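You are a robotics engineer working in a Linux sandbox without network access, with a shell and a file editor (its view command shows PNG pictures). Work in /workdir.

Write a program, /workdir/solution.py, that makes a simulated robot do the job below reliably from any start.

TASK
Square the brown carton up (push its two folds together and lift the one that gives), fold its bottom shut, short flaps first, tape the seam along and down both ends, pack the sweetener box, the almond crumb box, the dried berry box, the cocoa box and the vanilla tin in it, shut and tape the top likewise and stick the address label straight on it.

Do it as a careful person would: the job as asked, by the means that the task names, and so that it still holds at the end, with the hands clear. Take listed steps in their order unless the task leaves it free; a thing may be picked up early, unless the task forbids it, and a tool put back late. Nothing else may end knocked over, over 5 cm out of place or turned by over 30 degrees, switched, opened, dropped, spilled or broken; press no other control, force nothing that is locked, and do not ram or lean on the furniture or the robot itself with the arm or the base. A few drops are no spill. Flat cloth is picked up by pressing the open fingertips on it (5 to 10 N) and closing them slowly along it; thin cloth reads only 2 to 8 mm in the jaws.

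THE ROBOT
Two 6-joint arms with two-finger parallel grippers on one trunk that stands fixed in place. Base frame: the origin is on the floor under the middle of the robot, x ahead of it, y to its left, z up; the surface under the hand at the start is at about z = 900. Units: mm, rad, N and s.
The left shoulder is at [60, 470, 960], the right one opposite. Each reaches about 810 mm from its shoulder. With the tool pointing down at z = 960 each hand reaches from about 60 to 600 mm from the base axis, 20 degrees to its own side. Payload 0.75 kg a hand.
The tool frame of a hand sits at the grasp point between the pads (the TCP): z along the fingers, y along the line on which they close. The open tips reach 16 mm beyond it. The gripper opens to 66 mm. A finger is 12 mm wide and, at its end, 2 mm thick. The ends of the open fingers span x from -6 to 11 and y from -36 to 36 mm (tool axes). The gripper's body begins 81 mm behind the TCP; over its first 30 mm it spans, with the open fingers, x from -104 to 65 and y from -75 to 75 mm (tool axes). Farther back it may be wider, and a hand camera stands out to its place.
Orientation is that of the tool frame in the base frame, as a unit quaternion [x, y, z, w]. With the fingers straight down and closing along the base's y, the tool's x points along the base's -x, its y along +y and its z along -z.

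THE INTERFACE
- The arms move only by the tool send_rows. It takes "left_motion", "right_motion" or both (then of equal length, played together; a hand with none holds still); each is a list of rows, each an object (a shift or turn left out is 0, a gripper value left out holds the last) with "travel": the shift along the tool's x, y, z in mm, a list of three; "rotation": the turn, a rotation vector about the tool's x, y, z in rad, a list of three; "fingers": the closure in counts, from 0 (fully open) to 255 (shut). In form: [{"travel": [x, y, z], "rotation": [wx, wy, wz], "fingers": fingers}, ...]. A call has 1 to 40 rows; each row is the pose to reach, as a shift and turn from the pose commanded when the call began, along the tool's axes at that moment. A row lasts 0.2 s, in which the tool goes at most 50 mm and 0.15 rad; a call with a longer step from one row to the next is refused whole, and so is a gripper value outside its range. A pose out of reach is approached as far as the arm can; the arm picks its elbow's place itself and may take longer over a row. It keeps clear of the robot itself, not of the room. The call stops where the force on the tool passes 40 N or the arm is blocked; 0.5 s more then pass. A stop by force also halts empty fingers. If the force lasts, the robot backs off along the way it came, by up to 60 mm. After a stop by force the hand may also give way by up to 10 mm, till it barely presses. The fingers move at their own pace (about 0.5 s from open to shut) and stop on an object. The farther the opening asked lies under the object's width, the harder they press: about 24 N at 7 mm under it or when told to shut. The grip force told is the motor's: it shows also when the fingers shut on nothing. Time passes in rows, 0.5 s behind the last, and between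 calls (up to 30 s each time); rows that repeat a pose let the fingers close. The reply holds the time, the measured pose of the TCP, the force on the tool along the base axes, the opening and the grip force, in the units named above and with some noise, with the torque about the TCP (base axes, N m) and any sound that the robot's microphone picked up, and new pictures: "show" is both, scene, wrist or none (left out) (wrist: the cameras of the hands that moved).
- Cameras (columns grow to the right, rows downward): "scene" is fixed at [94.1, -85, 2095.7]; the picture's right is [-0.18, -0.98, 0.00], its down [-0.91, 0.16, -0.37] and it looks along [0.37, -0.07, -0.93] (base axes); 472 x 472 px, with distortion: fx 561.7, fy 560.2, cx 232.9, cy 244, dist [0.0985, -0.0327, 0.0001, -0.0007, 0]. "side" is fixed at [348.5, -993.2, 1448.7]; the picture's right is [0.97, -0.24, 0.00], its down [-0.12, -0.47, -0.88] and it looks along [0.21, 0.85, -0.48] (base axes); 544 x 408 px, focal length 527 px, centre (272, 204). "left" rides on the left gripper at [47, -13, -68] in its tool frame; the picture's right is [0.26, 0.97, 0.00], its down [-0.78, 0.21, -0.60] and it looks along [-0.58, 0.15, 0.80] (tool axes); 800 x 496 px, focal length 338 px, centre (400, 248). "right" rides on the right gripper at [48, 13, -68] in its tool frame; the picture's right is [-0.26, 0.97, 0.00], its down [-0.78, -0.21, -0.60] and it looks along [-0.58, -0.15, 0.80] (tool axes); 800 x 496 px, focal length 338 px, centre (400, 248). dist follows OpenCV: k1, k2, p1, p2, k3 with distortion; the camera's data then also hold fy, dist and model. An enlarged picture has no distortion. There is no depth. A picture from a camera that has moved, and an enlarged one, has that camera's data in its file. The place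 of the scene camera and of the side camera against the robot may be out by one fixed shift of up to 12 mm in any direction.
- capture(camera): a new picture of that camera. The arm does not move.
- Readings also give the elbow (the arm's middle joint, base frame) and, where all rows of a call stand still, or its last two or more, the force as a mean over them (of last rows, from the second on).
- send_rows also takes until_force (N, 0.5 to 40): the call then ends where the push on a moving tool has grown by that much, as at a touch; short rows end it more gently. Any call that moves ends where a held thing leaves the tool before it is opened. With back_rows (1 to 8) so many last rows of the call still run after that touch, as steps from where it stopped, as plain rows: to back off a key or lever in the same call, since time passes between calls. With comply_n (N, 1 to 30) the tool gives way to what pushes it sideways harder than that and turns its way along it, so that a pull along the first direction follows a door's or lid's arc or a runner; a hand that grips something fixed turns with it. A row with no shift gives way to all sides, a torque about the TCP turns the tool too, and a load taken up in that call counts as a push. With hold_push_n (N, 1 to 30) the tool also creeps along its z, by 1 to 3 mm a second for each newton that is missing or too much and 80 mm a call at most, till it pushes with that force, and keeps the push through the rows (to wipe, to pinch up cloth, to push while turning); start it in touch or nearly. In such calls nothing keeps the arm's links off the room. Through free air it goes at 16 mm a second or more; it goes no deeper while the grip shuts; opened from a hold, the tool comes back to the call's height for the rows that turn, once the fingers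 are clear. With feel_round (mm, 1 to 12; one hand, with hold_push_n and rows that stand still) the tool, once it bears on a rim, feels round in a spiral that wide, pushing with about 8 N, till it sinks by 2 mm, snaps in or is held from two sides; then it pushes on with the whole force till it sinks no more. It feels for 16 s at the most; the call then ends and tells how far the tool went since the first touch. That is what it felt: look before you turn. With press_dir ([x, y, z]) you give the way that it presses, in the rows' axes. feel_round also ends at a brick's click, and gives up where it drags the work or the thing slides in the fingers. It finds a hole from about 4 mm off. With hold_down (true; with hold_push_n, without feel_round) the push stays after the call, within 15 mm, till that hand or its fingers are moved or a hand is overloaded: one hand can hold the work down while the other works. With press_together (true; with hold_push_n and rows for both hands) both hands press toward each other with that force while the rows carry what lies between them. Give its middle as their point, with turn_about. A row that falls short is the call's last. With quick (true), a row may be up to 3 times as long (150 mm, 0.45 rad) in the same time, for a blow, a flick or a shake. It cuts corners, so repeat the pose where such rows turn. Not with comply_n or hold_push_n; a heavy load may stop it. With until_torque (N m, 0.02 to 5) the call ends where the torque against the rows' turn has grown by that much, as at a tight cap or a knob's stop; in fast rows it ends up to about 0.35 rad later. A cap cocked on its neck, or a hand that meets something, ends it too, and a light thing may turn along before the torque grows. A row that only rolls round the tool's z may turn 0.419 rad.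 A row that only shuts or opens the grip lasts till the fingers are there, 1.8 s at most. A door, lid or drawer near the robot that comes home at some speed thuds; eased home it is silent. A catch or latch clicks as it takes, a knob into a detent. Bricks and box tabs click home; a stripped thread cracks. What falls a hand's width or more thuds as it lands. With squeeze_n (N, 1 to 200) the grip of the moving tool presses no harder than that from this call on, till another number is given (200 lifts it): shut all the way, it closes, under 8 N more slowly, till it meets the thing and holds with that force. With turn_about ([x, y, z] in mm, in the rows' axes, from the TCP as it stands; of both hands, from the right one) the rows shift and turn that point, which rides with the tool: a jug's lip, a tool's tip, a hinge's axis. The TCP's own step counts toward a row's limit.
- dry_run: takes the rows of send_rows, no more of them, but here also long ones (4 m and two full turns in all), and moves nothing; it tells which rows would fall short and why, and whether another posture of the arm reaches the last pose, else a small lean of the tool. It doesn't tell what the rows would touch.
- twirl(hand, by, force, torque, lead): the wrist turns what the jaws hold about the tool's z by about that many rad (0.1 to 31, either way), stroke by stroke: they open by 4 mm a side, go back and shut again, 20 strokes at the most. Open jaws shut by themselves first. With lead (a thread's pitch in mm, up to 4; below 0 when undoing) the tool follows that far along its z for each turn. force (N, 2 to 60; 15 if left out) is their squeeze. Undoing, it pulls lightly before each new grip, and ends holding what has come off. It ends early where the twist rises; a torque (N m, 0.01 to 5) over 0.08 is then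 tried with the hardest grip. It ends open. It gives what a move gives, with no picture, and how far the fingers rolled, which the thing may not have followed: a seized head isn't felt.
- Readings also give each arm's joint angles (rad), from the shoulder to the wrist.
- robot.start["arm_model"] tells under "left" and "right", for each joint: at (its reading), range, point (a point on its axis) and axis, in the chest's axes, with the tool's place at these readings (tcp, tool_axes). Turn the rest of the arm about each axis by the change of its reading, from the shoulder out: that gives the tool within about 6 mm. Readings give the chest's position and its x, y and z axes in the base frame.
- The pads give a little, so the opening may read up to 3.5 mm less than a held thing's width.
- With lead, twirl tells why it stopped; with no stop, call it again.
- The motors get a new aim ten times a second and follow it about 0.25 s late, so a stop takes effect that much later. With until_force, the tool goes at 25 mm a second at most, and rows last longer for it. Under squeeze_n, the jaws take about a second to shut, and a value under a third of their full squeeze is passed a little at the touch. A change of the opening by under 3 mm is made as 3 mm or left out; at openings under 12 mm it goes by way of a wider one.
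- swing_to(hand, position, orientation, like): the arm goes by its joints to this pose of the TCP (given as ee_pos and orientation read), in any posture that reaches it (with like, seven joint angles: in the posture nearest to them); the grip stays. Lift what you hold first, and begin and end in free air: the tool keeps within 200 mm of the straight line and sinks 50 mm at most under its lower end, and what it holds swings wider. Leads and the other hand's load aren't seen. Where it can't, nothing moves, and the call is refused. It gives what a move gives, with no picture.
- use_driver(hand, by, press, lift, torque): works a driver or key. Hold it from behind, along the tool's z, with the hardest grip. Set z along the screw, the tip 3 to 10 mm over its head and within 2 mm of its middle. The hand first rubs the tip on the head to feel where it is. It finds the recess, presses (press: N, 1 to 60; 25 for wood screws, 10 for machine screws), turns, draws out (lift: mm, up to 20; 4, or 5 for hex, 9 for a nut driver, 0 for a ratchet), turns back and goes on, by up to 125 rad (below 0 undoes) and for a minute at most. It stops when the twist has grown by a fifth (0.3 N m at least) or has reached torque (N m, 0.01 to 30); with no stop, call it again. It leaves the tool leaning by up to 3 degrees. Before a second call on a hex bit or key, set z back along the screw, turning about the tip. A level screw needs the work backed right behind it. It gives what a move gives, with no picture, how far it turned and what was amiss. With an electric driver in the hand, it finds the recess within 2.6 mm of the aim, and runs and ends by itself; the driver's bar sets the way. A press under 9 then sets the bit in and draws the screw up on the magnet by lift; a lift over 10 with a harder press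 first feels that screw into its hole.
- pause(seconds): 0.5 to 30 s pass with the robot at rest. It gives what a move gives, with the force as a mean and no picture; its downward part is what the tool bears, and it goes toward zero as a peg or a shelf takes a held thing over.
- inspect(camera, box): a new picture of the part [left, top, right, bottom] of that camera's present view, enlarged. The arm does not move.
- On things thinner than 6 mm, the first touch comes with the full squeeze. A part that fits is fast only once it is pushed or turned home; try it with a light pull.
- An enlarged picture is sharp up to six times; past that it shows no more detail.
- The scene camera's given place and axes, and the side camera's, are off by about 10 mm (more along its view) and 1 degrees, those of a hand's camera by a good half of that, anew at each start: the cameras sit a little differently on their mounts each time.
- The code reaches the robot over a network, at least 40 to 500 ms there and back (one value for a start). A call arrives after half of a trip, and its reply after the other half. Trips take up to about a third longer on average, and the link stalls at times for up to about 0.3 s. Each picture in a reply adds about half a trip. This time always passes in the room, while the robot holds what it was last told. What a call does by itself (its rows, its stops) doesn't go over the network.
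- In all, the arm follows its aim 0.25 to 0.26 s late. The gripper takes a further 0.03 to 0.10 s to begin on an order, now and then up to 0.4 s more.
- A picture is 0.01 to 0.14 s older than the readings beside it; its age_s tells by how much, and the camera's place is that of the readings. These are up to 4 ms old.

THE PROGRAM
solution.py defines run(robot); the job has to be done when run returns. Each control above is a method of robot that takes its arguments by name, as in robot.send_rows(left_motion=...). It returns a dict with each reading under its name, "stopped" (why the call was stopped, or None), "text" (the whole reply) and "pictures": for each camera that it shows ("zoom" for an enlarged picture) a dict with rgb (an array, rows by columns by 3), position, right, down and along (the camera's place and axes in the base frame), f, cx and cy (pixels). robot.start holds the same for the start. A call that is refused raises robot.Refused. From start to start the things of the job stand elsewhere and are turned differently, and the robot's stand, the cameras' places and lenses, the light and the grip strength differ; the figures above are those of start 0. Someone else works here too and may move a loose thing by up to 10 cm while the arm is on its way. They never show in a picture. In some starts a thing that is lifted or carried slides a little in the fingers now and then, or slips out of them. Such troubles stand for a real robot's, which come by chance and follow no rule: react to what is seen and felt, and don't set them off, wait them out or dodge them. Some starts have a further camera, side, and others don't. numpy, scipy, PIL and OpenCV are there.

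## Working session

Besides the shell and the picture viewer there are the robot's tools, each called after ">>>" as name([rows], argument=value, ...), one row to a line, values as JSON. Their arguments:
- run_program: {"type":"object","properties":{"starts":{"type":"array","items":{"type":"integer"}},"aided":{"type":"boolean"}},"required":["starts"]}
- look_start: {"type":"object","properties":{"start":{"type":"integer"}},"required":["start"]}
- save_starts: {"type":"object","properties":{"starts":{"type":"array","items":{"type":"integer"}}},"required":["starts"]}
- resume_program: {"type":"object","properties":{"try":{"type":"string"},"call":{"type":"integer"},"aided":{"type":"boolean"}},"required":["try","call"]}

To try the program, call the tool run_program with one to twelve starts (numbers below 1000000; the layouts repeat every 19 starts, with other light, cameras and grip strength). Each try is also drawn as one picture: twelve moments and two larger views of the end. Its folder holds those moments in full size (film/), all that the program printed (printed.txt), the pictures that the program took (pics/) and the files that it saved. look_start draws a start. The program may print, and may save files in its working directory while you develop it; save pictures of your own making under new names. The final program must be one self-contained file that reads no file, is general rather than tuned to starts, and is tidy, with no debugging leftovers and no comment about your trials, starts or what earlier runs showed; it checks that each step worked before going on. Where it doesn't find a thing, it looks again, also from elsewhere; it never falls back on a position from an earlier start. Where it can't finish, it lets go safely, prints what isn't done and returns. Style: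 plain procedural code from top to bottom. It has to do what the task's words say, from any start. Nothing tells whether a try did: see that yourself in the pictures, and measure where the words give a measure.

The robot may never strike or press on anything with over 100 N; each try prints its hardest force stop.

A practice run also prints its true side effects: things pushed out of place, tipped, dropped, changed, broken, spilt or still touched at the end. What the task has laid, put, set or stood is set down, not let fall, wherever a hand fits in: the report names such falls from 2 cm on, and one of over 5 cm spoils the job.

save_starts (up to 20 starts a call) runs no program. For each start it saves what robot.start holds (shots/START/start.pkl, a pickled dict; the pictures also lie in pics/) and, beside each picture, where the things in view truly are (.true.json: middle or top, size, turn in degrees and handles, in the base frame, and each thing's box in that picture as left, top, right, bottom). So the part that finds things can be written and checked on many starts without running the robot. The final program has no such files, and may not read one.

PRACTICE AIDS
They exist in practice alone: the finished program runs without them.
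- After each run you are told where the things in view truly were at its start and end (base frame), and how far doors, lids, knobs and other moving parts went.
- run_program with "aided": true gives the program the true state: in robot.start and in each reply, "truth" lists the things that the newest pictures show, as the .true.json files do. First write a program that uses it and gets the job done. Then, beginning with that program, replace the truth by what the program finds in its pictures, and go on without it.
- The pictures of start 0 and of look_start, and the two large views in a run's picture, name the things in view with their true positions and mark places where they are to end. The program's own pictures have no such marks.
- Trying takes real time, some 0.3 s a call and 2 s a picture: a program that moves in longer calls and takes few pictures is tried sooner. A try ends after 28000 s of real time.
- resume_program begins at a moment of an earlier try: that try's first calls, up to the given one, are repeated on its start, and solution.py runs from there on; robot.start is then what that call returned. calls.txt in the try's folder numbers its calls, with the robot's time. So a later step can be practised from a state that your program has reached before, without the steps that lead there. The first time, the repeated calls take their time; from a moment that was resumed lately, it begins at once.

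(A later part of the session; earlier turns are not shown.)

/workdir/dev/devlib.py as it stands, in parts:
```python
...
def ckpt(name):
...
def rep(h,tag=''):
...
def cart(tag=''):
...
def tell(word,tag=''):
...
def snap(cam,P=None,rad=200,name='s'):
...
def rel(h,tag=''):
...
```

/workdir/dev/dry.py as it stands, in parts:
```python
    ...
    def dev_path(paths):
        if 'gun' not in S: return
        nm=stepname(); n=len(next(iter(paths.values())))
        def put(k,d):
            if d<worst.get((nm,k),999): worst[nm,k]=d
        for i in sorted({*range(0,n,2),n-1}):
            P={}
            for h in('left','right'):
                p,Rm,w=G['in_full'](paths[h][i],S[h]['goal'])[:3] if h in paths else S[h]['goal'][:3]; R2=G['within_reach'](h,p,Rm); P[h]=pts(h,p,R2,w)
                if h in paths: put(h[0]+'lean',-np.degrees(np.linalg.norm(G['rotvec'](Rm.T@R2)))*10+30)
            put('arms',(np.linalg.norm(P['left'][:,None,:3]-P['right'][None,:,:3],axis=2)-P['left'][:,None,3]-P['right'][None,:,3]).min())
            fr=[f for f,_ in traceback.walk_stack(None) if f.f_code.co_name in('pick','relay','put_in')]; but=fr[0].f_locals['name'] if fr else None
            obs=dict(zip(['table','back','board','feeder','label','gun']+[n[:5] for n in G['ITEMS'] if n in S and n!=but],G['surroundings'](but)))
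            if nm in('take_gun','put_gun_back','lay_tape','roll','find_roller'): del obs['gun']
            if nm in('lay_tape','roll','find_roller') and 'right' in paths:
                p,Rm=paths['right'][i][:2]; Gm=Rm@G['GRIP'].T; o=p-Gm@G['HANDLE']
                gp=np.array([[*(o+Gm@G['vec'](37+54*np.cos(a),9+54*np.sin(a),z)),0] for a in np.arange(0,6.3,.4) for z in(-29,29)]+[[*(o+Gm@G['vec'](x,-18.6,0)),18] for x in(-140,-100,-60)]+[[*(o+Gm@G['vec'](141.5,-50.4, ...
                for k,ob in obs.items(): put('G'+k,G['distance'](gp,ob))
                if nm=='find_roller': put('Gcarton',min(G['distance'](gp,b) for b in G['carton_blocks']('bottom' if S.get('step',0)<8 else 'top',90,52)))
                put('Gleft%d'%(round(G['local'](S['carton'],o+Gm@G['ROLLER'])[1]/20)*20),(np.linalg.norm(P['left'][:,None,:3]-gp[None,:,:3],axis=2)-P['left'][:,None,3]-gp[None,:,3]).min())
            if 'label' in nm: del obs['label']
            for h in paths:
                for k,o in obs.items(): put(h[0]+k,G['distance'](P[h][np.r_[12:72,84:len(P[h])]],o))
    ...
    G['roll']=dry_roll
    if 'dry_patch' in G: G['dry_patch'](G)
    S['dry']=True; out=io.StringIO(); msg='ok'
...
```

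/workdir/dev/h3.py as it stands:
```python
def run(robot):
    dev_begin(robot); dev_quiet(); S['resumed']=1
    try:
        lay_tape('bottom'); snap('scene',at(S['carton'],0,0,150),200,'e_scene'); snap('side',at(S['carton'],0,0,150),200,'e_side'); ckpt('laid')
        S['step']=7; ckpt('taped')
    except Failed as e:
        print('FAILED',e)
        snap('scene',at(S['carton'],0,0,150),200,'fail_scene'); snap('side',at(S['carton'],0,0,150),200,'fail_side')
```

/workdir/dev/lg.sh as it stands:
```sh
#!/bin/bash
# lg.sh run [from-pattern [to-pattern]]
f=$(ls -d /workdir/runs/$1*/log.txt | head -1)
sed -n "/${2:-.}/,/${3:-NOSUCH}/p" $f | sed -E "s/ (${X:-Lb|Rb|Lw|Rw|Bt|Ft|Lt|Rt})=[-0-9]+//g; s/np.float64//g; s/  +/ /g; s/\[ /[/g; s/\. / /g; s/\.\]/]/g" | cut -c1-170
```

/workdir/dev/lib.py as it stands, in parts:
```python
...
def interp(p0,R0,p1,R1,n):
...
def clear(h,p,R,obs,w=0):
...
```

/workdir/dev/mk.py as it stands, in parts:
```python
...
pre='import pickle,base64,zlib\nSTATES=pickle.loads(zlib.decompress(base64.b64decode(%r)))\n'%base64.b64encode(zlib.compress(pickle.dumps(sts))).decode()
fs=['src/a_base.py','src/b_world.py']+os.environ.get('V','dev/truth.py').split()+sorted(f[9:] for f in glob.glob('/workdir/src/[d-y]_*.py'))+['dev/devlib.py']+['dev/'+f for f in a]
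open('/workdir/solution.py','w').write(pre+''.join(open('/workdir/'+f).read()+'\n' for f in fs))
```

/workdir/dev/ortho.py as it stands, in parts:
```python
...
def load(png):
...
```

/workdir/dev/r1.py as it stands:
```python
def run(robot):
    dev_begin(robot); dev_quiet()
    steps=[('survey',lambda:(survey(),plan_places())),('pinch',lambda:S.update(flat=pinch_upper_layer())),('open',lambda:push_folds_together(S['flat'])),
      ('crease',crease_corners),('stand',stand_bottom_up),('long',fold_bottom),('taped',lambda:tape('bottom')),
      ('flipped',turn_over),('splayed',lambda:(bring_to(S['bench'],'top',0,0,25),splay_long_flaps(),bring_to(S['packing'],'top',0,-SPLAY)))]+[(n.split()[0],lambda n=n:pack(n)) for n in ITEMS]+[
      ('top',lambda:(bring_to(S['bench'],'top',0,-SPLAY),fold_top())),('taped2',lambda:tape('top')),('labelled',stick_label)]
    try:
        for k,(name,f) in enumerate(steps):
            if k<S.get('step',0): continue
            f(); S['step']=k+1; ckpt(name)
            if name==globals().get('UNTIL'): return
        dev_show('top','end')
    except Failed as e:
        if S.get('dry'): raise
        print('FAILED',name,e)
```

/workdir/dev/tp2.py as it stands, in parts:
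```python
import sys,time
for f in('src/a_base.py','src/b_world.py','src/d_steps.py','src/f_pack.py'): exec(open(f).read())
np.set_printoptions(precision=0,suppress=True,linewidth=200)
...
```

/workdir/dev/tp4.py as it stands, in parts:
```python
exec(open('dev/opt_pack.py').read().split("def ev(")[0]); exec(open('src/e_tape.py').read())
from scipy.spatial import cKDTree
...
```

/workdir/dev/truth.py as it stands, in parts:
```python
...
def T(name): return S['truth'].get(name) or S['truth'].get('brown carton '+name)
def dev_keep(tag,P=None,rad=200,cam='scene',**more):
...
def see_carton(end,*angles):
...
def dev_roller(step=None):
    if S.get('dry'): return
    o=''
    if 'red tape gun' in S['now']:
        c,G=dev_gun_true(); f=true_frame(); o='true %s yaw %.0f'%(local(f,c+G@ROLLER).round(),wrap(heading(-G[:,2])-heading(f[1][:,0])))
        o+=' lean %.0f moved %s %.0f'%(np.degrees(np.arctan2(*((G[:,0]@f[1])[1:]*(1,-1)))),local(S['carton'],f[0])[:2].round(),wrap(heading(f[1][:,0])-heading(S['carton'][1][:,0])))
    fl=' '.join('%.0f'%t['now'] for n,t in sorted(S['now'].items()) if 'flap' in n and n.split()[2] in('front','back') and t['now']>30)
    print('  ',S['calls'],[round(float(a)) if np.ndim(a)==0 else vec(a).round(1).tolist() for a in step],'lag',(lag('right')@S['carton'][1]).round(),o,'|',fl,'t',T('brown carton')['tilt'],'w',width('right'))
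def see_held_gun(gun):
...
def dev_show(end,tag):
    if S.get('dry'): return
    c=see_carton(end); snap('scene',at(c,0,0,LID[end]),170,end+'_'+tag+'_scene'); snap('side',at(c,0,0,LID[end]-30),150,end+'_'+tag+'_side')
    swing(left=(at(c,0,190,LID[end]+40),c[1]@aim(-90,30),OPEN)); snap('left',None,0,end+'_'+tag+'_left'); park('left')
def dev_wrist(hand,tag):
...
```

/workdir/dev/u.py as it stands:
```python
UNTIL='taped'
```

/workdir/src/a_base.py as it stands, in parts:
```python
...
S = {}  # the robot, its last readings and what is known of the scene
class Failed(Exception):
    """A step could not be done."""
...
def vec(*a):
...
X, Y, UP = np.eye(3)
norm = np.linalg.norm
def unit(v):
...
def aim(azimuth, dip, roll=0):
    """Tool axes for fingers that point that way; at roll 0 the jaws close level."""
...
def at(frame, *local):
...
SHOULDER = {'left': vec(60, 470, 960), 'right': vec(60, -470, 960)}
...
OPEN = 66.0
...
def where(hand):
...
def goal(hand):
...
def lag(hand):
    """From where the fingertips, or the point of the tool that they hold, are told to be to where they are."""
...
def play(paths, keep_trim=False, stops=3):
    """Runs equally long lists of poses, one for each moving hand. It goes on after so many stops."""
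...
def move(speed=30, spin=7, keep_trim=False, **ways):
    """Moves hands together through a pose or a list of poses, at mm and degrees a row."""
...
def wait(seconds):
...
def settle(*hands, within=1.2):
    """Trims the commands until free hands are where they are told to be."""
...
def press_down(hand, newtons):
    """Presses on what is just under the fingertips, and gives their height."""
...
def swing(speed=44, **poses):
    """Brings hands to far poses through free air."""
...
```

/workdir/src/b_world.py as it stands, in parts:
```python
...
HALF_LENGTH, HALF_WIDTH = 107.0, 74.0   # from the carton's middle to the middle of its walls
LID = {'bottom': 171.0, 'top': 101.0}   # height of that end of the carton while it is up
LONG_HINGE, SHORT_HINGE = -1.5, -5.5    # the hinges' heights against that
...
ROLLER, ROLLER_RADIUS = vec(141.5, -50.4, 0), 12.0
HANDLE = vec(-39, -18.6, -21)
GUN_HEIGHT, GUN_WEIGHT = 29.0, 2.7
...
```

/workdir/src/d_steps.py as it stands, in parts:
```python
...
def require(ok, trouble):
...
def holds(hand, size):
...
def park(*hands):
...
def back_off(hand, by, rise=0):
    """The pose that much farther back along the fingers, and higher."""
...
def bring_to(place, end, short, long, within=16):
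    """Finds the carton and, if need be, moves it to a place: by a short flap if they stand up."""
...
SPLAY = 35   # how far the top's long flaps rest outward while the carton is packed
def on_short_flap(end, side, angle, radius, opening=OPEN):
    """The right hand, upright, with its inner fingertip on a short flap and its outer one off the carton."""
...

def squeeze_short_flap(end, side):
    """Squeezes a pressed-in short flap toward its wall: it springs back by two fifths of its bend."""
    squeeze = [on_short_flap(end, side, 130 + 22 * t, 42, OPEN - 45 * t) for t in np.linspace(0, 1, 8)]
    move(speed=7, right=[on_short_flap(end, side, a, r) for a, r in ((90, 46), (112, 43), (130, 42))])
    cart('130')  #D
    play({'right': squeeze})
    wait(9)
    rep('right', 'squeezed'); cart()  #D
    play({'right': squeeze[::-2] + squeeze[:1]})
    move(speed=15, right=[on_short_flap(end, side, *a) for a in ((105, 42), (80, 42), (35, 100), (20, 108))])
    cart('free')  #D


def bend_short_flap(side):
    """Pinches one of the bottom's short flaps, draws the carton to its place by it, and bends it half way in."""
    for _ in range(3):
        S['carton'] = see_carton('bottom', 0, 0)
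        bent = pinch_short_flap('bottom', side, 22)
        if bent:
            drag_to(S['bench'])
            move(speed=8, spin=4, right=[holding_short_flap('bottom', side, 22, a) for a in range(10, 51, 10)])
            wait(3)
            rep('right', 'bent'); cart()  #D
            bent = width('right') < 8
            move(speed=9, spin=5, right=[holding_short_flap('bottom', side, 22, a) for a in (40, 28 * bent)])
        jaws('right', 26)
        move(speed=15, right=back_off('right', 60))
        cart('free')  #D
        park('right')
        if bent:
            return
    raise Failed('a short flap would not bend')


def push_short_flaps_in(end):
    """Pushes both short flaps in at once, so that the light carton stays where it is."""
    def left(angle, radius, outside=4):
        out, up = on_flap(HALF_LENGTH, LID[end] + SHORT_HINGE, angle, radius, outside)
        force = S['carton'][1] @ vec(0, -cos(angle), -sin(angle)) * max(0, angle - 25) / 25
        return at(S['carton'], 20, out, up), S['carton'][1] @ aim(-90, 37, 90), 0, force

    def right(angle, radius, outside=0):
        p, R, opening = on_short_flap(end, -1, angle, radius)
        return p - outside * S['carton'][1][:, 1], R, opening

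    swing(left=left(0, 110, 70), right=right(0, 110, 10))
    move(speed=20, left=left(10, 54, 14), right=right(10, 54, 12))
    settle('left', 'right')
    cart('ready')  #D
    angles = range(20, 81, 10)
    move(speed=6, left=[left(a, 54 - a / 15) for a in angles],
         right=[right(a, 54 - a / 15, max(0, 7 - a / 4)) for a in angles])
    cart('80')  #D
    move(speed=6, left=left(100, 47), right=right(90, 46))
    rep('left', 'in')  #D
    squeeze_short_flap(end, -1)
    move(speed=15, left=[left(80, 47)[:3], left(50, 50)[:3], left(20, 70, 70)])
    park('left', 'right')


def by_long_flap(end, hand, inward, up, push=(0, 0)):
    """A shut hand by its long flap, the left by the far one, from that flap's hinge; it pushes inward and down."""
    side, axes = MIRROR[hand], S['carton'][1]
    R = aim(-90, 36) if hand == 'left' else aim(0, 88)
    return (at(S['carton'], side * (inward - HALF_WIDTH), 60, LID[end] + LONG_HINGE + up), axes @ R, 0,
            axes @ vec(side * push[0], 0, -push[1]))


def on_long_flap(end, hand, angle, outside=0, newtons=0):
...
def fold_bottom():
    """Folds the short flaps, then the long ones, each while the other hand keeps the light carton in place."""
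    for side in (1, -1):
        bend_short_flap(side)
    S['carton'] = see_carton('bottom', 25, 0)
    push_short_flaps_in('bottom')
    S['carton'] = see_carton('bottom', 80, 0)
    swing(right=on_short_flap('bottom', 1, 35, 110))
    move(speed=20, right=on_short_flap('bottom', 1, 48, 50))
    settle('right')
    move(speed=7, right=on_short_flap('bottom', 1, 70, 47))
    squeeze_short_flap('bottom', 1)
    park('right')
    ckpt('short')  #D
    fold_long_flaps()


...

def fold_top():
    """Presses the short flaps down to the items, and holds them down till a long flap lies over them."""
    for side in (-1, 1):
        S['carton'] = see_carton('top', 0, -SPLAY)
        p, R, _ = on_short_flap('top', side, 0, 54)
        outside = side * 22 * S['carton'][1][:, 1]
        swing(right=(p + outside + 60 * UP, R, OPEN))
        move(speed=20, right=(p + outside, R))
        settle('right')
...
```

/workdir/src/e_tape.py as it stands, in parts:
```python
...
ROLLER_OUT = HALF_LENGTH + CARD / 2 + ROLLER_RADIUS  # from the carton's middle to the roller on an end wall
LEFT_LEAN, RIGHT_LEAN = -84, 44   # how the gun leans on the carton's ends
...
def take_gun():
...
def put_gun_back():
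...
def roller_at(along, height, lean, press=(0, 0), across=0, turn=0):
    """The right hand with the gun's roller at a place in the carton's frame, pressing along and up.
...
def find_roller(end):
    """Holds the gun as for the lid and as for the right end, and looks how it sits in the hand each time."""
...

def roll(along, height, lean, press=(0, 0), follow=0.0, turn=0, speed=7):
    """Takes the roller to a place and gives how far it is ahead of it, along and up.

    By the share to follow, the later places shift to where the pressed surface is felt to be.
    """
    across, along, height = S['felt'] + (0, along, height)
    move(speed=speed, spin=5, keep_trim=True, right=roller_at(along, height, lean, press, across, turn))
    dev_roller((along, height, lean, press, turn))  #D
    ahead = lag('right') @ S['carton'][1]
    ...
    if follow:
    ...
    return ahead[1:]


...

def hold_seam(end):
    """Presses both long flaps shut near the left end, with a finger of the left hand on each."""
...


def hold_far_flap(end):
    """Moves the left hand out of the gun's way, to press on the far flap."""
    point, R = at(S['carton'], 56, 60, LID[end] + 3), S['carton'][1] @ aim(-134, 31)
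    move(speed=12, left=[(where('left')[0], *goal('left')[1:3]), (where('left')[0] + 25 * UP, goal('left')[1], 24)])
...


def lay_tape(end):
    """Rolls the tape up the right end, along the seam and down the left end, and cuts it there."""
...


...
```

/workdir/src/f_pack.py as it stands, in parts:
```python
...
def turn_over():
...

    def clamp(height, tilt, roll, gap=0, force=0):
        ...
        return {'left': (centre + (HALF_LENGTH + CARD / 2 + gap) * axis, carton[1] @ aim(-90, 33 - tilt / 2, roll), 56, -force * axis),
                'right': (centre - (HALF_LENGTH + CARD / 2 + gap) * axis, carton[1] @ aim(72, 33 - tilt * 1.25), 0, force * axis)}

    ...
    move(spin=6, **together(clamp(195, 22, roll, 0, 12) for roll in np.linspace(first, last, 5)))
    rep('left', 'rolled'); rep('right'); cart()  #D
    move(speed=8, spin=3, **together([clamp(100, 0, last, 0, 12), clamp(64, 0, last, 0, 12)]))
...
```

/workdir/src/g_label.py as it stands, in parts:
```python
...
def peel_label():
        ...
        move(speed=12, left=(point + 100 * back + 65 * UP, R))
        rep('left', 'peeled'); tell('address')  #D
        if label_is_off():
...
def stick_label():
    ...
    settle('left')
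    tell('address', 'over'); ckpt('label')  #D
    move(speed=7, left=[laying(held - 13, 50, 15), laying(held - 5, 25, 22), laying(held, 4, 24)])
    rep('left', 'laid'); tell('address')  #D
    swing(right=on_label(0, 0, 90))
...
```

```bash
cd /workdir && python3 - <<'E'
s=open('src/d_steps.py').read()
a=s.index("def squeeze_short_flap"); b=s.index("def bend_short_flap")
s=s[:a]+'''def crease_short_flap(end, side):
    """Presses a short flap far in, as it springs back by two fifths: at its wall, or else down to the items."""
    squeeze = [on_short_flap(end, side, 130 + 22 * t, 42, OPEN - 45 * t) for t in np.linspace(0, 1, 8)]
    if end == 'top':
        squeeze = [on_short_flap(end, side, angle, 44) for angle in (133, 138, 143)]
    move(speed=7, right=[on_short_flap(end, side, a, r) for a, r in ((90, 46), (112, 43), (130, 42))])
    cart('130')  #D
    play({'right': squeeze})
    wait(9)
    rep('right', 'squeezed'); cart()  #D
    play({'right': squeeze[::-2] + squeeze[:1]})
    move(speed=15, right=[on_short_flap(end, side, *a) for a in ((105, 42), (80, 42), (35, 100), (20, 108))])
    cart('free')  #D


'''+s[b:]
s=s.replace("squeeze_short_flap(","crease_short_flap(")
s=s.replace('''    move(speed=20, left=left(10, 54, 14), right=right(10, 54, 12))
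    settle('left', 'right')
    cart('ready')  #D
    angles = range(20, 81, 10)
''','''    move(speed=20, left=left(bent - 15, 54, 14), right=right(bent - 15, 54, 12))
    settle('left', 'right')
    cart('ready')  #D
    angles = range(bent - 5, 81, 10)
''').replace("def push_short_flaps_in(end):","def push_short_flaps_in(end, bent):")
s=s.replace("max(0, 7 - a / 4))","max(0, 7 - max(a, 20) / 4))")
s=s.replace('''def by_long_flap(end, hand, inward, up, push=(0, 0)):''','''def fold_short_flaps(end, bent, long):
    """Folds both short flaps from that angle on, while the long ones stand at theirs."""
    S['carton'] = see_carton(end, bent, long)
    push_short_flaps_in(end, bent)
    S['carton'] = see_carton(end, 70, long)
    swing(right=on_short_flap(end, 1, 35, 110))
    move(speed=20, right=on_short_flap(end, 1, 48, 50))
    settle('right')
    move(speed=7, right=on_short_flap(end, 1, 70, 47))
    crease_short_flap(end, 1)
    park('right')


def by_long_flap(end, hand, inward, up, push=(0, 0)):''')
s=s.replace('''    return (at(S['carton'], side * (inward - HALF_WIDTH), 60, LID[end] + LONG_HINGE + up), axes @ R, 0,''','''    along = 60 if hand == 'left' or end == 'bottom' else 0
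    return (at(S['carton'], side * (inward - HALF_WIDTH), along, LID[end] + LONG_HINGE + up), axes @ R, 0,''')
a=s.index("    S['carton'] = see_carton('bottom', 25, 0)"); b=s.index("    ckpt('short')")
s=s[:a]+"    fold_short_flaps('bottom', 25, 0)\n"+s[b:]
a=s.index("def fold_top")
s=s[:a]+'''def folding_way(hand):
    """A hand's way from outside a splayed long flap of the top till that flap is shut."""
    return [on_long_flap('top', hand, angle, max(0, 10 - angle / 3), np.interp(angle, (-20, 0, 50), (0, 2, 6)))
            for angle in range(-SPLAY, 95, 16)]


def fold_top():
    """Folds the short flaps and wedges them down till the far flap lies on them; that is held for the near one."""
    fold_short_flaps('top', 5, -SPLAY)
    ckpt('topshort')  #D
    S['carton'] = carton = see_carton('top', 81, -SPLAY)
    gap, R = at(carton, -28, 0, LID['top'] + SHORT_HINGE), carton[1] @ aim(0, 78)
    swing(right=(gap + 110 * UP, R, OPEN), left=by_long_flap('top', 'left', -75, 115))
    move(speed=20, right=(gap + 32 * UP, R), left=by_long_flap('top', 'left', -75, 40))
    settle('left', 'right', within=3)
    move(speed=6, right=(gap - 16 * UP, R))
    rel('right', 'wedge'); cart()  #D
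    move(speed=7, left=folding_way('left')[:5])
    rel('left', 'far'); cart()  #D
    move(speed=7, left=folding_way('left')[5:])
    press_down('left', 9)
    rel('left', 'far shut'); cart()  #D
    move(speed=15, right=[(gap + 30 * UP, R), (gap + 110 * UP, R)])
    move(right=[by_long_flap('top', 'right', -75, 115), by_long_flap('top', 'right', -75, 40)])
    settle('right', within=3)
    move(speed=7, right=folding_way('right')[:5])
    rel('right', 'near'); cart()  #D
    move(speed=7, right=folding_way('right')[5:])
    wait(5)
    rel('right', 'near shut'); cart()  #D
    move(speed=12, **{h: [on_long_flap('top', h, *a) for a in ((88,), (70, 5), (50, 10), (20, 30))] for h in SHOULDER})
    move(**{h: by_long_flap('top', h, -50, 115) for h in SHOULDER})
    cart('gable')  #D
    park('left', 'right')
'''
open('src/d_steps.py','w').write(s)
E
echo "UNTIL=None" > dev/u.py; python3 dev/mk.py r1.py u.py; python3 dev/dry.py 15 0 6 10 8
```

```text
15 444 calls 1237s ok crease_long_fl/llean=10 take_gun/rtable=4 roll/Gleft40=20 roll/Gleft60=14 roll/Gleft80=13 roll/Gleft100=19 roll/Gleft120=18 roll/Gleft140=20 splay_long_fla/llean=15 pick/llean=8 pick/lalmon=8 relay/llean=12 pick/rlean=10 peel_label/lfeeder=7
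0 457 calls 1270s ok crease_short_f/rlean=10 take_gun/rtable=4 roll/Gleft40=21 roll/Gleft60=14 roll/Gleft80=13 roll/Gleft100=19 roll/Gleft120=19 roll/Gleft140=21 splay_long_fla/llean=11 pick/lalmon=8 relay/llean=11 pick/rlean=10 peel_label/lfeeder=7
6 461 calls 1263s ok take_gun/rtable=4 roll/Gleft40=21 roll/Gleft60=14 roll/Gleft80=13 roll/Gleft100=20 roll/Gleft120=19 roll/Gleft140=21 turn_over/rgun=-4 relay/llean=10 pick/rlean=8 peel_label/lfeeder=7
10 457 calls 1260s ok take_gun/rtable=4 roll/Gleft40=21 roll/Gleft60=14 roll/Gleft80=13 roll/Gleft100=20 roll/Gleft120=19 roll/Gleft140=21 pick/llean=8 relay/llean=8 peel_label/lfeeder=7
8 432 calls 1207s ok crease_long_fl/llean=14 take_gun/rtable=4 hold_far_flap/llean=10 roll/Gleft40=20 roll/Gleft60=13 roll/Gleft80=13 roll/Gleft100=14 roll/Gleft120=14 roll/Gleft140=19 splay_long_fla/llean=19 pick/rlean=10 peel_label/lfeeder=7
```

```bash
cd /workdir && python3 - <<'E'
s=open('dev/r1.py').read()
s=s.replace("    try:\n        for k,","    try:\n        name='pre'\n        if 'PRE' in globals(): PRE()\n        for k,")
s=s.replace("        print('FAILED',name,e)","        print('FAILED',name,e)\n        if 'carton' in S: snap('scene',at(S['carton'],0,0,100),260,'fail_scene'); snap('side',at(S['carton'],0,0,100),220,'fail_side')")
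open('dev/r1.py','w').write(s)
open('dev/h3.py','w').write("""UNTIL='vanilla'
def PRE():
    S['resumed']=1; lay_tape('bottom'); put_gun_back(); dev_show('bottom','taped'); S['step']=7; S['resumed']=0; ckpt('taped')
""")
s=open('dev/truth.py').read()
s=s.replace("swing(left=(at(c,0,190,LID[end]+40),c[1]@aim(-90,30),OPEN)); snap","swing(left=(at(c,0,200,LID[end]+30),c[1]@aim(-90,30),OPEN)); snap")
open('dev/truth.py','w').write(s)
E
python3 dev/mk.py 073_start15:hoverbottom r1.py h3.py
```

```text
073_start15 call 199
```

>>> resume_program(try="073_start15", call=199, aided=true)

```text
start 15: the program ran to its end; ended at 515 s after 34 calls; force stops 0; side effects: parcel back bottom is still touched; parcel gun is still touched; picture: runs/079_start15/film.png
truly, at the start (base frame, mm): brown carton middle [474.0, -295.0, 902.0], turned -90.0 degrees; sweetener box middle [560.0, 20.0, 932.0], turned -90.0 degrees; brown carton inside top [432.0, -295.0, 976.0], turned -90.0 degrees; almond crumb box middle [560.0, -60.0, 932.0], turned -90.0 degrees; dried berry box middle [385.0, 75.0, 931.0], turned -90.0 degrees; cocoa box middle [385.0, 165.0, 931.0], turned -90.0 degrees; vanilla tin middle [400.0, -20.0, 934.0], turned -90.0 degrees; address label middle [521.0, 150.0, 989.0], turned -90.0 degrees; brown carton left bottom flap middle [393.0, -262.0, 908.0], turned to 0.0 degrees (shut 90.0, open 0.0); beater middle [656.0, 659.0, 1045.0], turned 1.0 degrees; brown carton front bottom flap middle [389.0, -295.0, 902.0], turned to 0.0 degrees (shut 90.0, open 0.0); brown carton left wall middle [474.0, -262.0, 908.0], turned to 2.0 degrees (shut 90.0, open 0.0); brown carton back bottom flap middle [389.0, -440.0, 911.0], turned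 to 0.0 degrees (shut 90.0, open 0.0); brown carton right bottom flap middle [393.0, -473.0, 904.0], turned to -0.0 degrees (shut 90.0, open 0.0); brown carton left top flap middle [556.0, -262.0, 908.0], turned to 0.0 degrees (shut 90.0, open 0.0); steel mixing bowl middle [723.0, 554.0, 973.0], turned -90.0 degrees
truly, at the end (base frame, mm): brown carton middle [331.0, -262.0, 1021.0], turned -55.0 degrees; sweetener box middle [561.0, 22.0, 932.0], turned -90.0 degrees; brown carton inside top [391.0, -219.0, 1064.0], turned -55.0 degrees; almond crumb box middle [562.0, -58.0, 932.0], turned -90.0 degrees; dried berry box middle [386.0, 76.0, 931.0], turned -90.0 degrees; cocoa box middle [385.0, 166.0, 931.0], turned -90.0 degrees; vanilla tin middle [404.0, -13.0, 934.0], turned -93.0 degrees; address label middle [521.0, 152.0, 989.0], turned -90.0 degrees; brown carton left bottom flap middle [351.0, -166.0, 1064.0], turned to 92.4 degrees (shut 90.0, open 0.0); red tape gun middle [373.0, -209.0, 1224.0], turned -120.0 degrees; brown carton back bottom flap middle [425.0, -203.0, 1069.0], turned to 90.4 degrees (shut 90.0, open 0.0); brown carton left wall middle [331.0, -135.0, 1021.0], turned to 87.3 degrees (shut 90.0, open 0.0); brown carton back wall middle [456.0, -182.0, 1021.0], turned to 92.7 degrees (shut 90.0, open 0.0); brown carton front bottom flap middle [361.0, -241.0, 1069.0], turned to 90.4 degrees (shut 90.0, open 0.0); brown carton right bottom flap middle [435.0, -278.0, 1063.0], turned to 94.3 degrees (shut 90.0, open 0.0); brown carton back top flap middle [455.0, -182.0, 936.0], turned to 0.6 degrees (shut 90.0, open 0.0)
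truly, parts that move: brown carton left bottom flap turns from 90 (shut) to 0 (open) degrees: 0 at the start, 0 to 92.4 on the way, 92.4 at the end; brown carton front bottom flap turns from 90 (shut) to 0 (open) degrees: 0 at the start, 0 to 90.4 on the way, 90.4 at the end; brown carton left wall turns from 90 (shut) to 0 (open) degrees: 2 at the start, 2 to 87.3 on the way, 87.3 at the end; brown carton back bottom flap turns from 90 (shut) to 0 (open) degrees: 0 at the start, 0 to 90.5 on the way, 90.4 at the end; brown carton right bottom flap turns from 90 (shut) to 0 (open) degrees: -0 at the start, -0 to 94.3 on the way, 94.3 at the end; brown carton left top flap turns from 90 (shut) to 0 (open) degrees: 0 at the start, 0 to 0 on the way, 0 at the end; brown carton back wall turns from 90 (shut) to 0 (open) degrees: 92.7 at the start, 92.7 to 92.7 on the way, 92.7 at the end; brown carton back top flap turns from 90 (shut) to 0 (open) degrees: 1 at the start, 0.6 to 1 on the way, 0.6 at the end
FAILED pre the tape did not stick
```

```bash
cd /workdir; X='Lw|Rw|Fw' dev/lg.sh 079 "CKPT edge" | sed 's/\.0//g; s/ | 90 90 t 90//';  python3 dev/vshow.py pics/m.png 3 520 $(ls runs/079*/*.png | grep -v film)
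```

```text
(no output)
```

```bash
cd /workdir && X='Lw|Rw|Fw' dev/lg.sh 079 | sed 's/\.0//g; s/ | 90 90 t 90//'
```

```text
 200 [-134, 129, 44, [0, 0], 0] lag [0 -1 0] true [-2 -138 117] yaw 0 lean 44 moved [-1 3] 0 w 21.8
 HEARD 201 rip
 201 [-120, 129, 44, [4.5, 0], 0] lag [-3 2 0] true [-6 -120 117] yaw 1 lean 44 moved [-1 3] -0 w 22.1
 202 [-119, 135, 44, [4.5, 0], 0] lag [-3 2 1] true [-7 -121 122] yaw 2 lean 44 moved [-1 3] -0 w 22.1
 HEARD 203 rip
 203 [-117, 149, 44, [4.5, 0], 0] lag [-5 2 5] true [-5 -120 141] yaw 1 lean 44 moved [-2 4] -0 w 22.1
 204 [-116, 156, 44, [4.5, 0], 0] lag [-5 2 4] true [-6 -120 146] yaw 2 lean 43 moved [-1 4] -0 w 22.1
 205 [-114, 163, 44, [4.5, 0], 0] lag [-5 2 4] true [-5 -120 153] yaw 2 lean 43 moved [-1 5] -0 w 22.1
 HEARD 206 rip
 206 [-114, 170, 44, [4.5, 0], 0] lag [-5 2 4] true [-2 -120 160] yaw 1 lean 43 moved [-1 5] -0 w 22.1
 207 [-114, 177, 44, [4.5, 0], 0] lag [-5 3 5] true [-4 -119 168] yaw 2 lean 43 moved [-2 6] -0 w 22.1
 HEARD 208 rip
 208 [-114, 184, 44, [4.5, 0], 0] lag [-5 5 10] true [-2 -114 179] yaw 1 lean 43 moved [-1 3] -0 w 22.1
 209 [-114, 191, 44, [4.5, 0], 0] lag [-4 19 11] true [-2 -100 190] yaw 4 lean 45 moved [-1 3] -0 w 22.1
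 210 [-82, 195, 38, [1.5, -2.5], 0] lag [-1 6 6] true [-4 -86 185] yaw 3 lean 36 moved [-1 3] -0 w 21.8
 HEARD 211 rip
 211 [-58, 193, 28, [0, -5.6], 0] lag [-1 0 7] true [-11 -72 184] yaw 4 lean 24 moved [-1 3] -0 w 22.1
 HEARD 212 rip
 212 [-32, 193, 12, [0, -8], 0] lag [-6 -3 1] true [-11 -49 184] yaw -1 lean 9 moved [-1 3] 0 w 22.1
 HEARD 213 rip, rip
 213 [-6, 193, 2, [0, -9], 0] lag [-9 -2 -3] true [-11 -19 183] yaw -1 lean -1 moved [-1 3] 0 w 22.1
 214 [20, 193, 0, [0, -9], 0] lag [-11 -2 -4] true [-9 8 184] yaw -0 lean -2 moved [-1 3] 0 w 22.1
 HEARD 215 rip
 215 [-6, 190, 2, [0, -9], 0] lag [-5 5 -0] true [-6 -9 183] yaw -0 lean 1 moved [-1 3] 0 w 22.1
 HEARD 216 rip
 216 [20, 190, 0, [0, -9], 0] lag [-8 -6 -1] true [-11 6 184] yaw -1 lean -2 moved [-1 2] 0 w 22.1
 218 let go C[331 -262 1021] y-55 t90 Bb=90 Bw=93 Fb=90 Lb=92 Rb=94
 far flap l in carton [54.2 60.8 178.2] lag [-3.5 3.5 -0.2] F [-3 18 13]
 224 C[331 -262 1021] y-55 t90 Bb=90 Bw=93 Fb=90 Lb=92 Rb=94
CKPT farbottom 224 t 496.5
 225 [54, 190, -8, [0, -9], 0] lag [-9 -5 -5] true [-14 45 184] yaw -2 lean -9 moved [-1 3] 0 w 21.9
 226 [20, 186, 0, [0, -9], 0] lag [-7 4 2] true [-15 15 184] yaw -1 lean -2 moved [-1 2] 0 w 21.9
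 227 [54, 186, -8, [0, -9], 0] lag [-8 -5 -2] true [-21 41 185] yaw -3 lean -10 moved [-1 3] 0 w 21.9
 228 [20, 183, 0, [0, -9], 0] lag [-5 3 3] true [-27 12 185] yaw -2 lean -3 moved [-1 2] 0 w 22.1
 229 [54, 183, -8, [0, -9], 0] lag [-10 -3 -7] true [-50 40 186] yaw -7 lean -12 moved [-1 2] 0 w 21.8
 230 [20, 179, 0, [0, -9], 0] lag [-10 1 -8] true [-65 3 186] yaw -7 lean -6 moved [-1 2] 0 w 21.8
 231 [54, 179, -8, [0, -9], 0] lag [-12 0 -12] true [-65 45 186] yaw -9 lean -12 moved [-1 2] 0 w 21.8
FAILED pre the tape did not stick
```

View /workdir/pics/m.png

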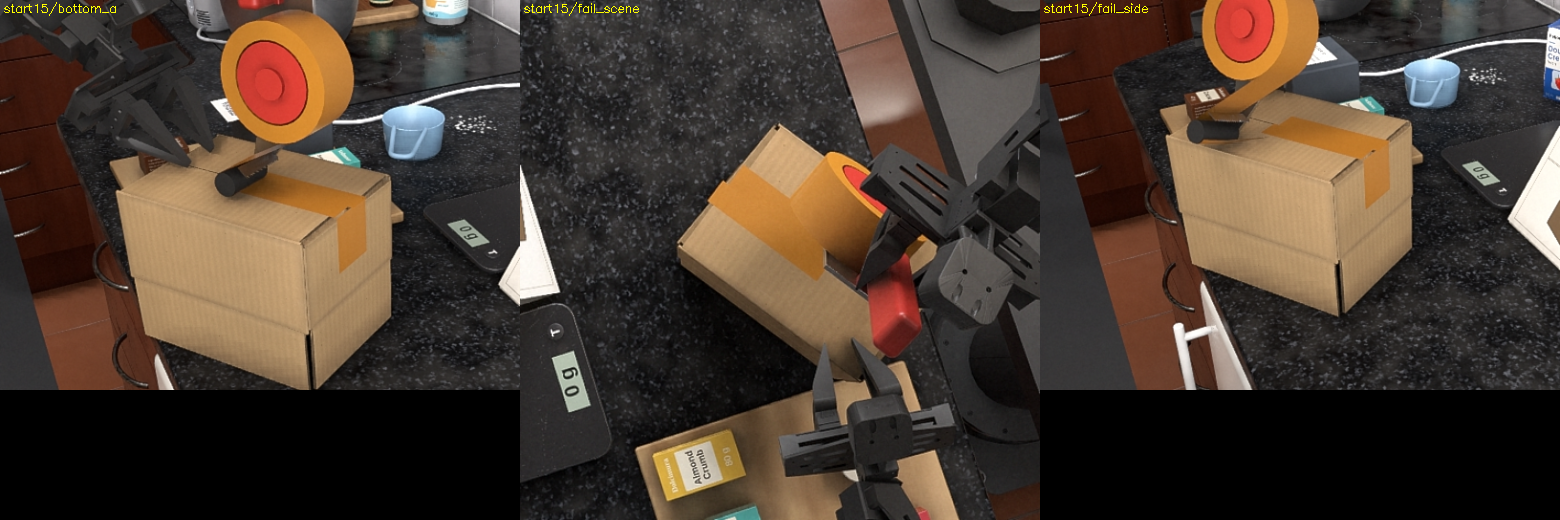

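```bash
cd /workdir && python3 - <<'E'
import pickle,numpy as np
np.set_printoptions(precision=3,suppress=True)
st=pickle.load(open('runs/073_start15/ck_hoverbottom.pkl','rb'))
print(st['right']['trim'],st['right']['slack'],st['right']['q'], st['right']['weight'],st['right']['centre'])
E
grep -h "lifted r\|lifted red\|red tape gun" runs/07[0-3]*/log.txt | cut -c1-150; ls runs/073*/ ; python3 dev/vshow.py pics/m.png 3 600 runs/073*/v_*roller*.pkl runs/073*/v_*wrist*.pkl
```

```text
[-1.388 -0.009 -3.378 -0.012  0.009 -0.004] [ 1.    -1.     1.    -1.    -1.    -0.743] [-0.328  0.449  1.012  1.04   1.605 -0.485] 2.7 [ 55.95  -23.1    24.837]
     red tape gun [469.0, -639.0, 929.0] 1.0 0 [[376.0, -659.0, 929.0]]
167 lifted r [ 427. -667. 1055.] lag [ 0.5  2.7 -2.6] rot 0.8 F [  1   0 -10] w 21.9
     red tape gun [469.0, -642.0, 1073.0] 2.0 3 [[376.0, -662.0, 1079.0]]
     red tape gun [470.0, -646.0, 929.0] 1.0 1 [[377.0, -665.0, 929.0]]
184 lifted r [ 429. -670. 1058.] lag [-0.6 -2.1 -0.3] rot 0.4 F [ 0  0 -9] w 21.8
     red tape gun [468.0, -647.0, 1061.0] 3.0 19 [[381.0, -669.0, 1092.0]]
     red tape gun [471.0, -640.0, 929.0] 1.0 0 [[377.0, -658.0, 929.0]]
185 lifted r [ 430. -669. 1056.] lag [ 0.6  0.5 -2.3] rot 0.8 F [ 0  0 -9] w 22.1
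     red tape gun [470.0, -644.0, 1072.0] 1.0 5 [[377.0, -664.0, 1080.0]]
calls.txt
ck_gunbottom.pkl
ck_hoverbottom.pkl
ck_long.pkl
film
film.png
log.txt
pics
printed.txt
solution.py
v_137_carton.pkl
v_147_carton.pkl
v_157_carton.pkl
v_165_carton.pkl
v_173_carton.pkl
v_174_gun.pkl
v_180_wrist.pkl
v_189_roller.pkl
v_191_roller.pkl
v_209_carton.pkl
```

View /workdir/pics/m.png

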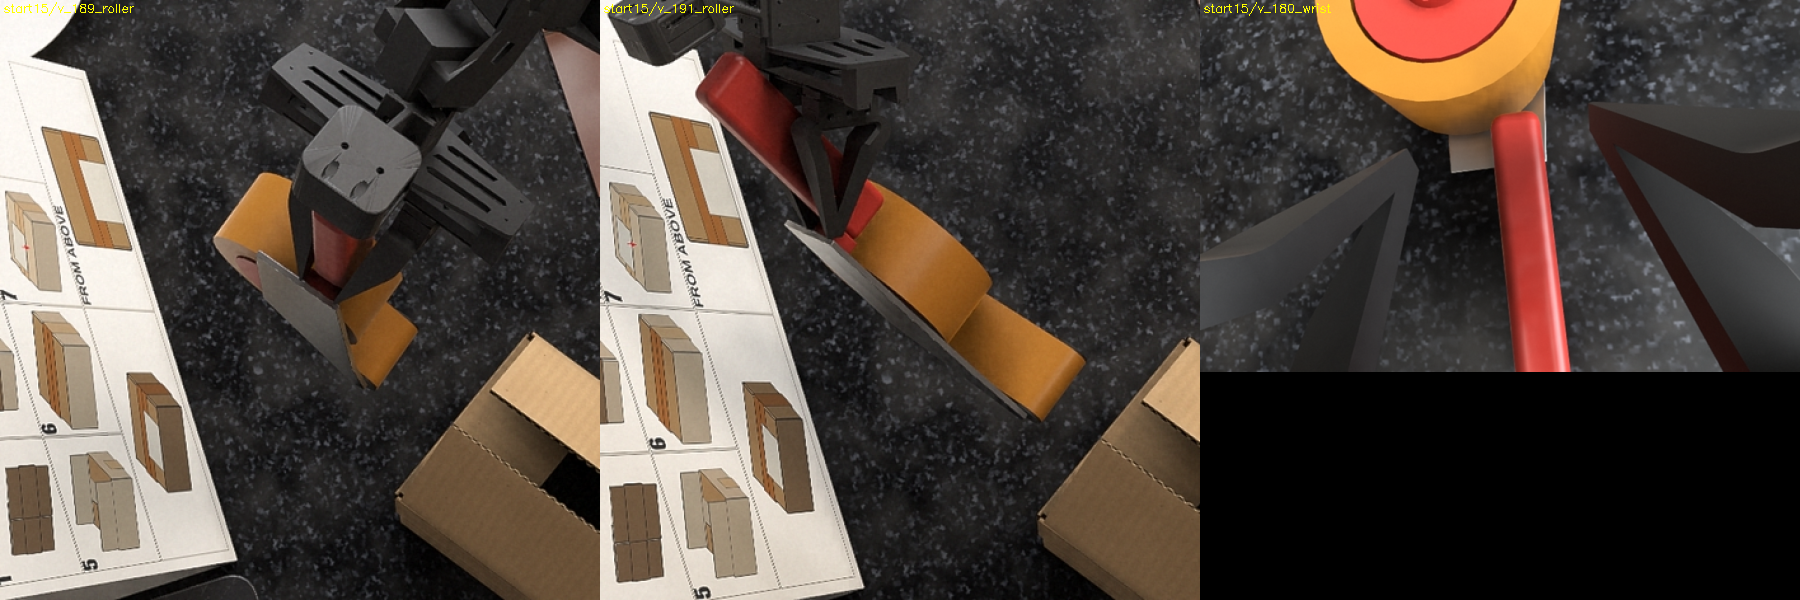

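```bash
cd /workdir && python3 - <<'E'
s=open('src/e_tape.py').read()
a=s.index("def roll(along"); b=s.index("def hold_seam")
s=s[:a]+'''def roll(along, height, lean, press=(0, 0), follow=0.0, across=0, turn=0, speed=7):
    """Takes the roller to a place and gives how much farther it gets, along and up, than in free air.

    By the share to follow, the later places shift to where the pressed surface is felt to be.
    """
    S['roller'] = along, height, lean
    across, along, height = S['felt'] - S['free'] + (across + norm(press) * 0.7, along, height)
    move(speed=speed, spin=5, keep_trim=True, right=roller_at(along, height, lean, press, across, turn))
    ahead = lag('right') @ S['carton'][1] - S['free']
    dev_roller((*S['roller'], press, turn, S['felt'], S['free']))  #D
    require(holds('right', 25), 'the tape gun slipped')
    require(norm(ahead) < 30, 'the tape gun is caught')
    if not any(press):
        S['free'] = S['free'] + np.clip(ahead, -6, 6)
    elif follow:
        direction = unit(vec(0, *press))
        S['felt'] = S['felt'] + follow * direction * np.clip(ahead @ direction, -9, 9)
    return ahead[1:]


def rips():
    """How many lengths of tape were heard to come off the roll."""
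    return S['heard'].count('rip')


def roll_on_end(side, heights, lengths, newtons, turn):
    """Rolls over an end wall, and to and fro with the gun turned a little till enough tape is heard to stick."""
    lean, before = LEFT_LEAN if side > 0 else RIGHT_LEAN, rips() - S['on ends'][side]
    for way, harder, across, more_turn in ((1, 0, 0, 0), (-1, 0.7, 5, 4 * side), (1, 0.7, -5, -4 * side),
                                           (-1, 1.2, 9, 0), (1, 1.2, 0, 8 * side)):
        for height in heights[::way]:
            if way > 0 or rips() < before + lengths:
                roll(side * ROLLER_OUT, height, lean, (-side * (newtons + harder), 0), 0.8, across, turn + more_turn)
        S['on ends'][side] = rips() - before
        if S['on ends'][side] >= lengths:
            return


def roll_up_right_end(lid):
    """Rolls up the end wall until the roller runs over the edge."""
    roll(-ROLLER_OUT - 14, lid - 42, RIGHT_LEAN)
    roll_on_end(-1, lid - vec(42, 36, 22, 12), 2, 4.5, 0)
    for height in range(-4, 46, 7):
        ahead = roll(-ROLLER_OUT, lid + height, RIGHT_LEAN, (4.5, 0))
        if ahead[0] > 9:
            S['felt'][2] = np.clip(height + ahead[1] - ROLLER_RADIUS - 4, -15, 25)
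            return
    raise Failed('the tape gun missed the edge of the lid')


def roll_on_lid(lid, along, lean, follow=1.0, across=0, harder=0):
    return roll(along, lid + ROLLER_RADIUS, lean, (0, -np.interp(lean, (10, 30), (6, 4.5)) - harder), follow, across)


def roll_along_lid(lid, bare, *places):
    """Rolls from the first place through the others, and goes back where a bare part isn't heard to take tape."""
    across = harder = 0
    for last, place in zip(places, places[1:]):
        before = rips()
        roll_on_lid(lid, *place, 1, across, harder)
        for retry in ((across, 1.3), (8, 1.3), (-8, 1.3)):
            if rips() == before and any(last[0] - 10 < along < place[0] for along in bare):
                for way_point in (last, place):
                    roll_on_lid(lid, *way_point, 0.5, *retry)
                if rips() > before:
                    across, harder = retry


def roll_down_left_end(lid):
    """Rolls off the lid's edge and down the end wall, and tips the blade onto the tape."""
    level = roll_on_lid(lid, 90, -14, 0)
    for along in range(99, 160, 9):
        ahead = roll_on_lid(lid, along, -14, 0)
        if (ahead - level) @ (1, -1) > 8:
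            break
    S['felt'][1] += np.clip(along + ahead[0] - ROLLER_OUT, -22, 28)
    ckpt('edge')  #D
    roll(ROLLER_OUT + 12, lid + 4, -35, speed=10)
    roll(ROLLER_OUT + 18, lid - 4, LEFT_LEAN, speed=10)
    for height in lid - vec(11, 21, 31, 41):
        roll(ROLLER_OUT + 16, height, LEFT_LEAN, turn=2)
        before = rips()
        if roll(ROLLER_OUT, height, LEFT_LEAN, (-4, 0), turn=2)[0] > -7:
            S['on ends'][1] += rips() - before
            break
    roll_on_end(1, height - vec(1, 16, 32, 46), 3, 5, 2)
    ckpt('cut')  #D
    for lean in (-60, -42, -36, -30, -24, -18):
        roll(ROLLER_OUT, height - 44, lean, (-3, 0), speed=12)
        if 'snap' in S['heard']:
            break


def withdraw_gun(lid):
    """Takes the gun off the carton and away to the right, and then the left hand."""
    along, height, lean = S['roller']
    if abs(along) >= ROLLER_OUT:
        along = np.sign(along) * (ROLLER_OUT + 25) + S['felt'][1]
        move(speed=8, keep_trim=True, right=roller_at(along, height + S['felt'][2], lean))
    move(speed=20, right=[roller_at(along, lid + 45, np.clip(lean, -25, 40), across=-25 * (along > 0)),
                          roller_at(min(along, -60), lid + 70, 0), roller_at(-220, lid + 70, 10)])
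    move(speed=12, left=[(where('left')[0], *goal('left')[1:3]), back_off('left', 30, 12), back_off('left', 45, 50)])
    cart('taped')  #D
    park('left')


'''+s[b:]
a=s.index("def lay_tape")
s=s[:a]+'''def lay_tape(end, bare):
    """Rolls the tape up the right end, along the seam and down the left end, and cuts it there."""
    lid = LID[end]
    S.update(felt=np.zeros(3), free=np.zeros(3), roller=(-ROLLER_OUT - 18, lid - 42, RIGHT_LEAN))
    move(speed=15, right=roller_at(*S['roller']))
    settle('right', within=3)
    hold_seam(end)
    ckpt('hover' + end)  #D
    S['heard'].clear()
    try:
        roll_up_right_end(lid)
        roll(-78, lid + ROLLER_RADIUS + 14, 32)
        roll_on_lid(lid, -76, 30)
        roll_along_lid(lid, bare, (-76, 30), (-50, 18), (-22, 6), (6, 0))
        hold_far_flap(end)
        roll_along_lid(lid, bare, (6, 0), (34, -6), (62, -10), (88, -14))
        roll_down_left_end(lid)
    except Failed as trouble:
        print('Taping was broken off:', trouble)
    print('   heard', rips(), S['on ends'], 'snap' in S['heard'])  #D
    withdraw_gun(lid)


def tape(end):
    """Tapes the seam, and goes over it again where the tape is seen or heard to be missing."""
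    bare, long = np.arange(-95, 100, 10), 53
    S['on ends'] = {-1: 0, 1: 0}
    for _ in range(3):
        bring_to(S['bench'], end, 90, long)
        take_gun()
        try:
            find_roller(end)
            ckpt('gun' + end)  #D
            lay_tape(end, bare)
        finally:
            put_gun_back()
        dev_show(end, 'taped')  #D
        bare, long = see_bare_seam(end)
        if not len(bare) and min(S['on ends'].values()) >= 2:
            return
    raise Failed(f'the {end} could not be taped all along')
'''
open('src/e_tape.py','w').write(s)
s=open('src/b_world.py').read()
s=s.replace("HANDLE = vec(-39, -18.6, -21)","HANDLE = vec(-38, -18.6, -14)")
open('src/b_world.py','w').write(s)
s=open('dev/truth.py').read()
s+='''def see_bare_seam(end):
    if S.get('dry'): return [],90
    S['on ends']={-1:3,1:3}
    require(min(T(w+' '+end+' flap')['now'] for w in('front','back'))>80,'not taped')
    return [],90
'''
s=s.replace("else vec(a).round(1).tolist() for a in step]","else vec(a).round().astype(int).tolist() for a in step]")
s=s.replace("    fl=' '.join(","    fl='' and ' '.join(").replace("o,'|',fl,'t',T('brown carton')['tilt'],'w'","o,'w'")
open('dev/truth.py','w').write(s)
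s=open('dev/dry.py').read()
s=s.replace("'lay_tape','roll',","'lay_tape','roll','withdraw_gun',").replace("    if 'dry_patch' in G","    see0=G['see_bare_seam']\n    G['see_bare_seam']=lambda e:(S.update({'on ends':{1:3,-1:3}}),see0(e))[1]\n    if 'dry_patch' in G")
open('dev/dry.py','w').write(s)
E
python3 dev/mk.py r1.py u.py; python3 dev/dry.py 15 6 | sed 's/roll.Gleft[0-9]*=[12][0-9]//g'
```

```text
15 446 calls 1246s ok crease_long_fl/llean=10  roll/Gleft60=8     withdraw_gun/rlean=13 withdraw_gun/Gleft120=18 splay_long_fla/llean=15 pick/llean=8 pick/lalmon=8 relay/llean=12 pick/rlean=10 peel_label/lfeeder=7
6 464 calls 1277s ok  roll/Gleft60=9     withdraw_gun/rlean=17 withdraw_gun/Gleft120=18 turn_over/rgun=-4 relay/llean=10 pick/rlean=8 peel_label/lfeeder=7
```

```bash
cd /workdir && python3 - <<'E'
s=open('src/e_tape.py').read()
s=s.replace("at(S['carton'], 56, 60,","at(S['carton'], 58, 60,").replace("np.clip(lean, -25, 40)","np.clip(lean, -45, 40) - 20 * (along > 90)")
s=s.replace("np.clip(lean, -45, 40) - 20 * (along > 90)","-48 if along > 90 else lean")
open('src/e_tape.py','w').write(s)
s=open('src/f_pack.py').read()
s=s.replace("aim(72, 33 - tilt * 1.25)","aim(72, 42 - tilt * 1.6)")
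s=s.replace("""    rep('left', 'rolled'); rep('right'); cart()  #D""","""    rep('left', 'rolled'); rep('right'); cart(); snap('side', at(carton, 0, 0, 150), 260, 'rolled')  #D""")
open('src/f_pack.py','w').write(s)
s=open('src/g_label.py').read()
s=s.replace("tell('address', 'over'); ckpt('label')","tell('address', 'over'); ckpt('label'); dev_keep('labelover', at(carton, 0, 0, 130), 150); dev_wrist('left', 'label')")
s=s.replace("rep('left', 'laid'); tell('address')","rep('left', 'laid'); tell('address'); snap('side', at(carton, 0, 0, 110), 150, 'laid')")
s=s.replace("rep('left', 'peeled'); tell('address')","rep('left', 'peeled'); tell('address'); dev_keep('peeled', label[0], 190); dev_wrist('left', 'peeled')")
open('src/g_label.py','w').write(s)
s=open('dev/truth.py').read()
s=s.replace("snap('scene',at(c,0,0,LID[end]),170,end+'_'+tag+'_scene'); ","")
open('dev/truth.py','w').write(s)
E
python3 dev/mk.py r1.py u.py; python3 dev/dry.py 15 6 7 8 14| sed 's/roll.Gleft[0-9]*=[12][0-9]//g'
```

```text
15 446 calls 1247s ok crease_long_fl/llean=10       withdraw_gun/rlean=13 withdraw_gun/Gleft120=20 splay_long_fla/llean=15 pick/llean=8 pick/lalmon=8 relay/llean=12 pick/rlean=10 peel_label/lfeeder=7
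6 464 calls 1278s ok      withdraw_gun/rlean=17 withdraw_gun/Gleft120=20 relay/llean=10 pick/rlean=8 peel_label/lfeeder=7
7 458 calls 1281s ok crease_long_fl/llean=10       withdraw_gun/rlean=13 withdraw_gun/Gleft120=20 splay_long_fla/llean=15 pick/llean=8 pick/lalmon=8 relay/llean=12 pick/rlean=10 peel_label/lfeeder=7
8 434 calls 1218s ok crease_long_fl/llean=14 hold_far_flap/llean=10       withdraw_gun/rlean=12 withdraw_gun/Gleft120=19 splay_long_fla/llean=19 pick/rlean=10 peel_label/lfeeder=7
14 457 calls 1261s ok      withdraw_gun/rlean=17 withdraw_gun/Gleft120=20 pick/llean=8 relay/llean=8 peel_label/lfeeder=7
```

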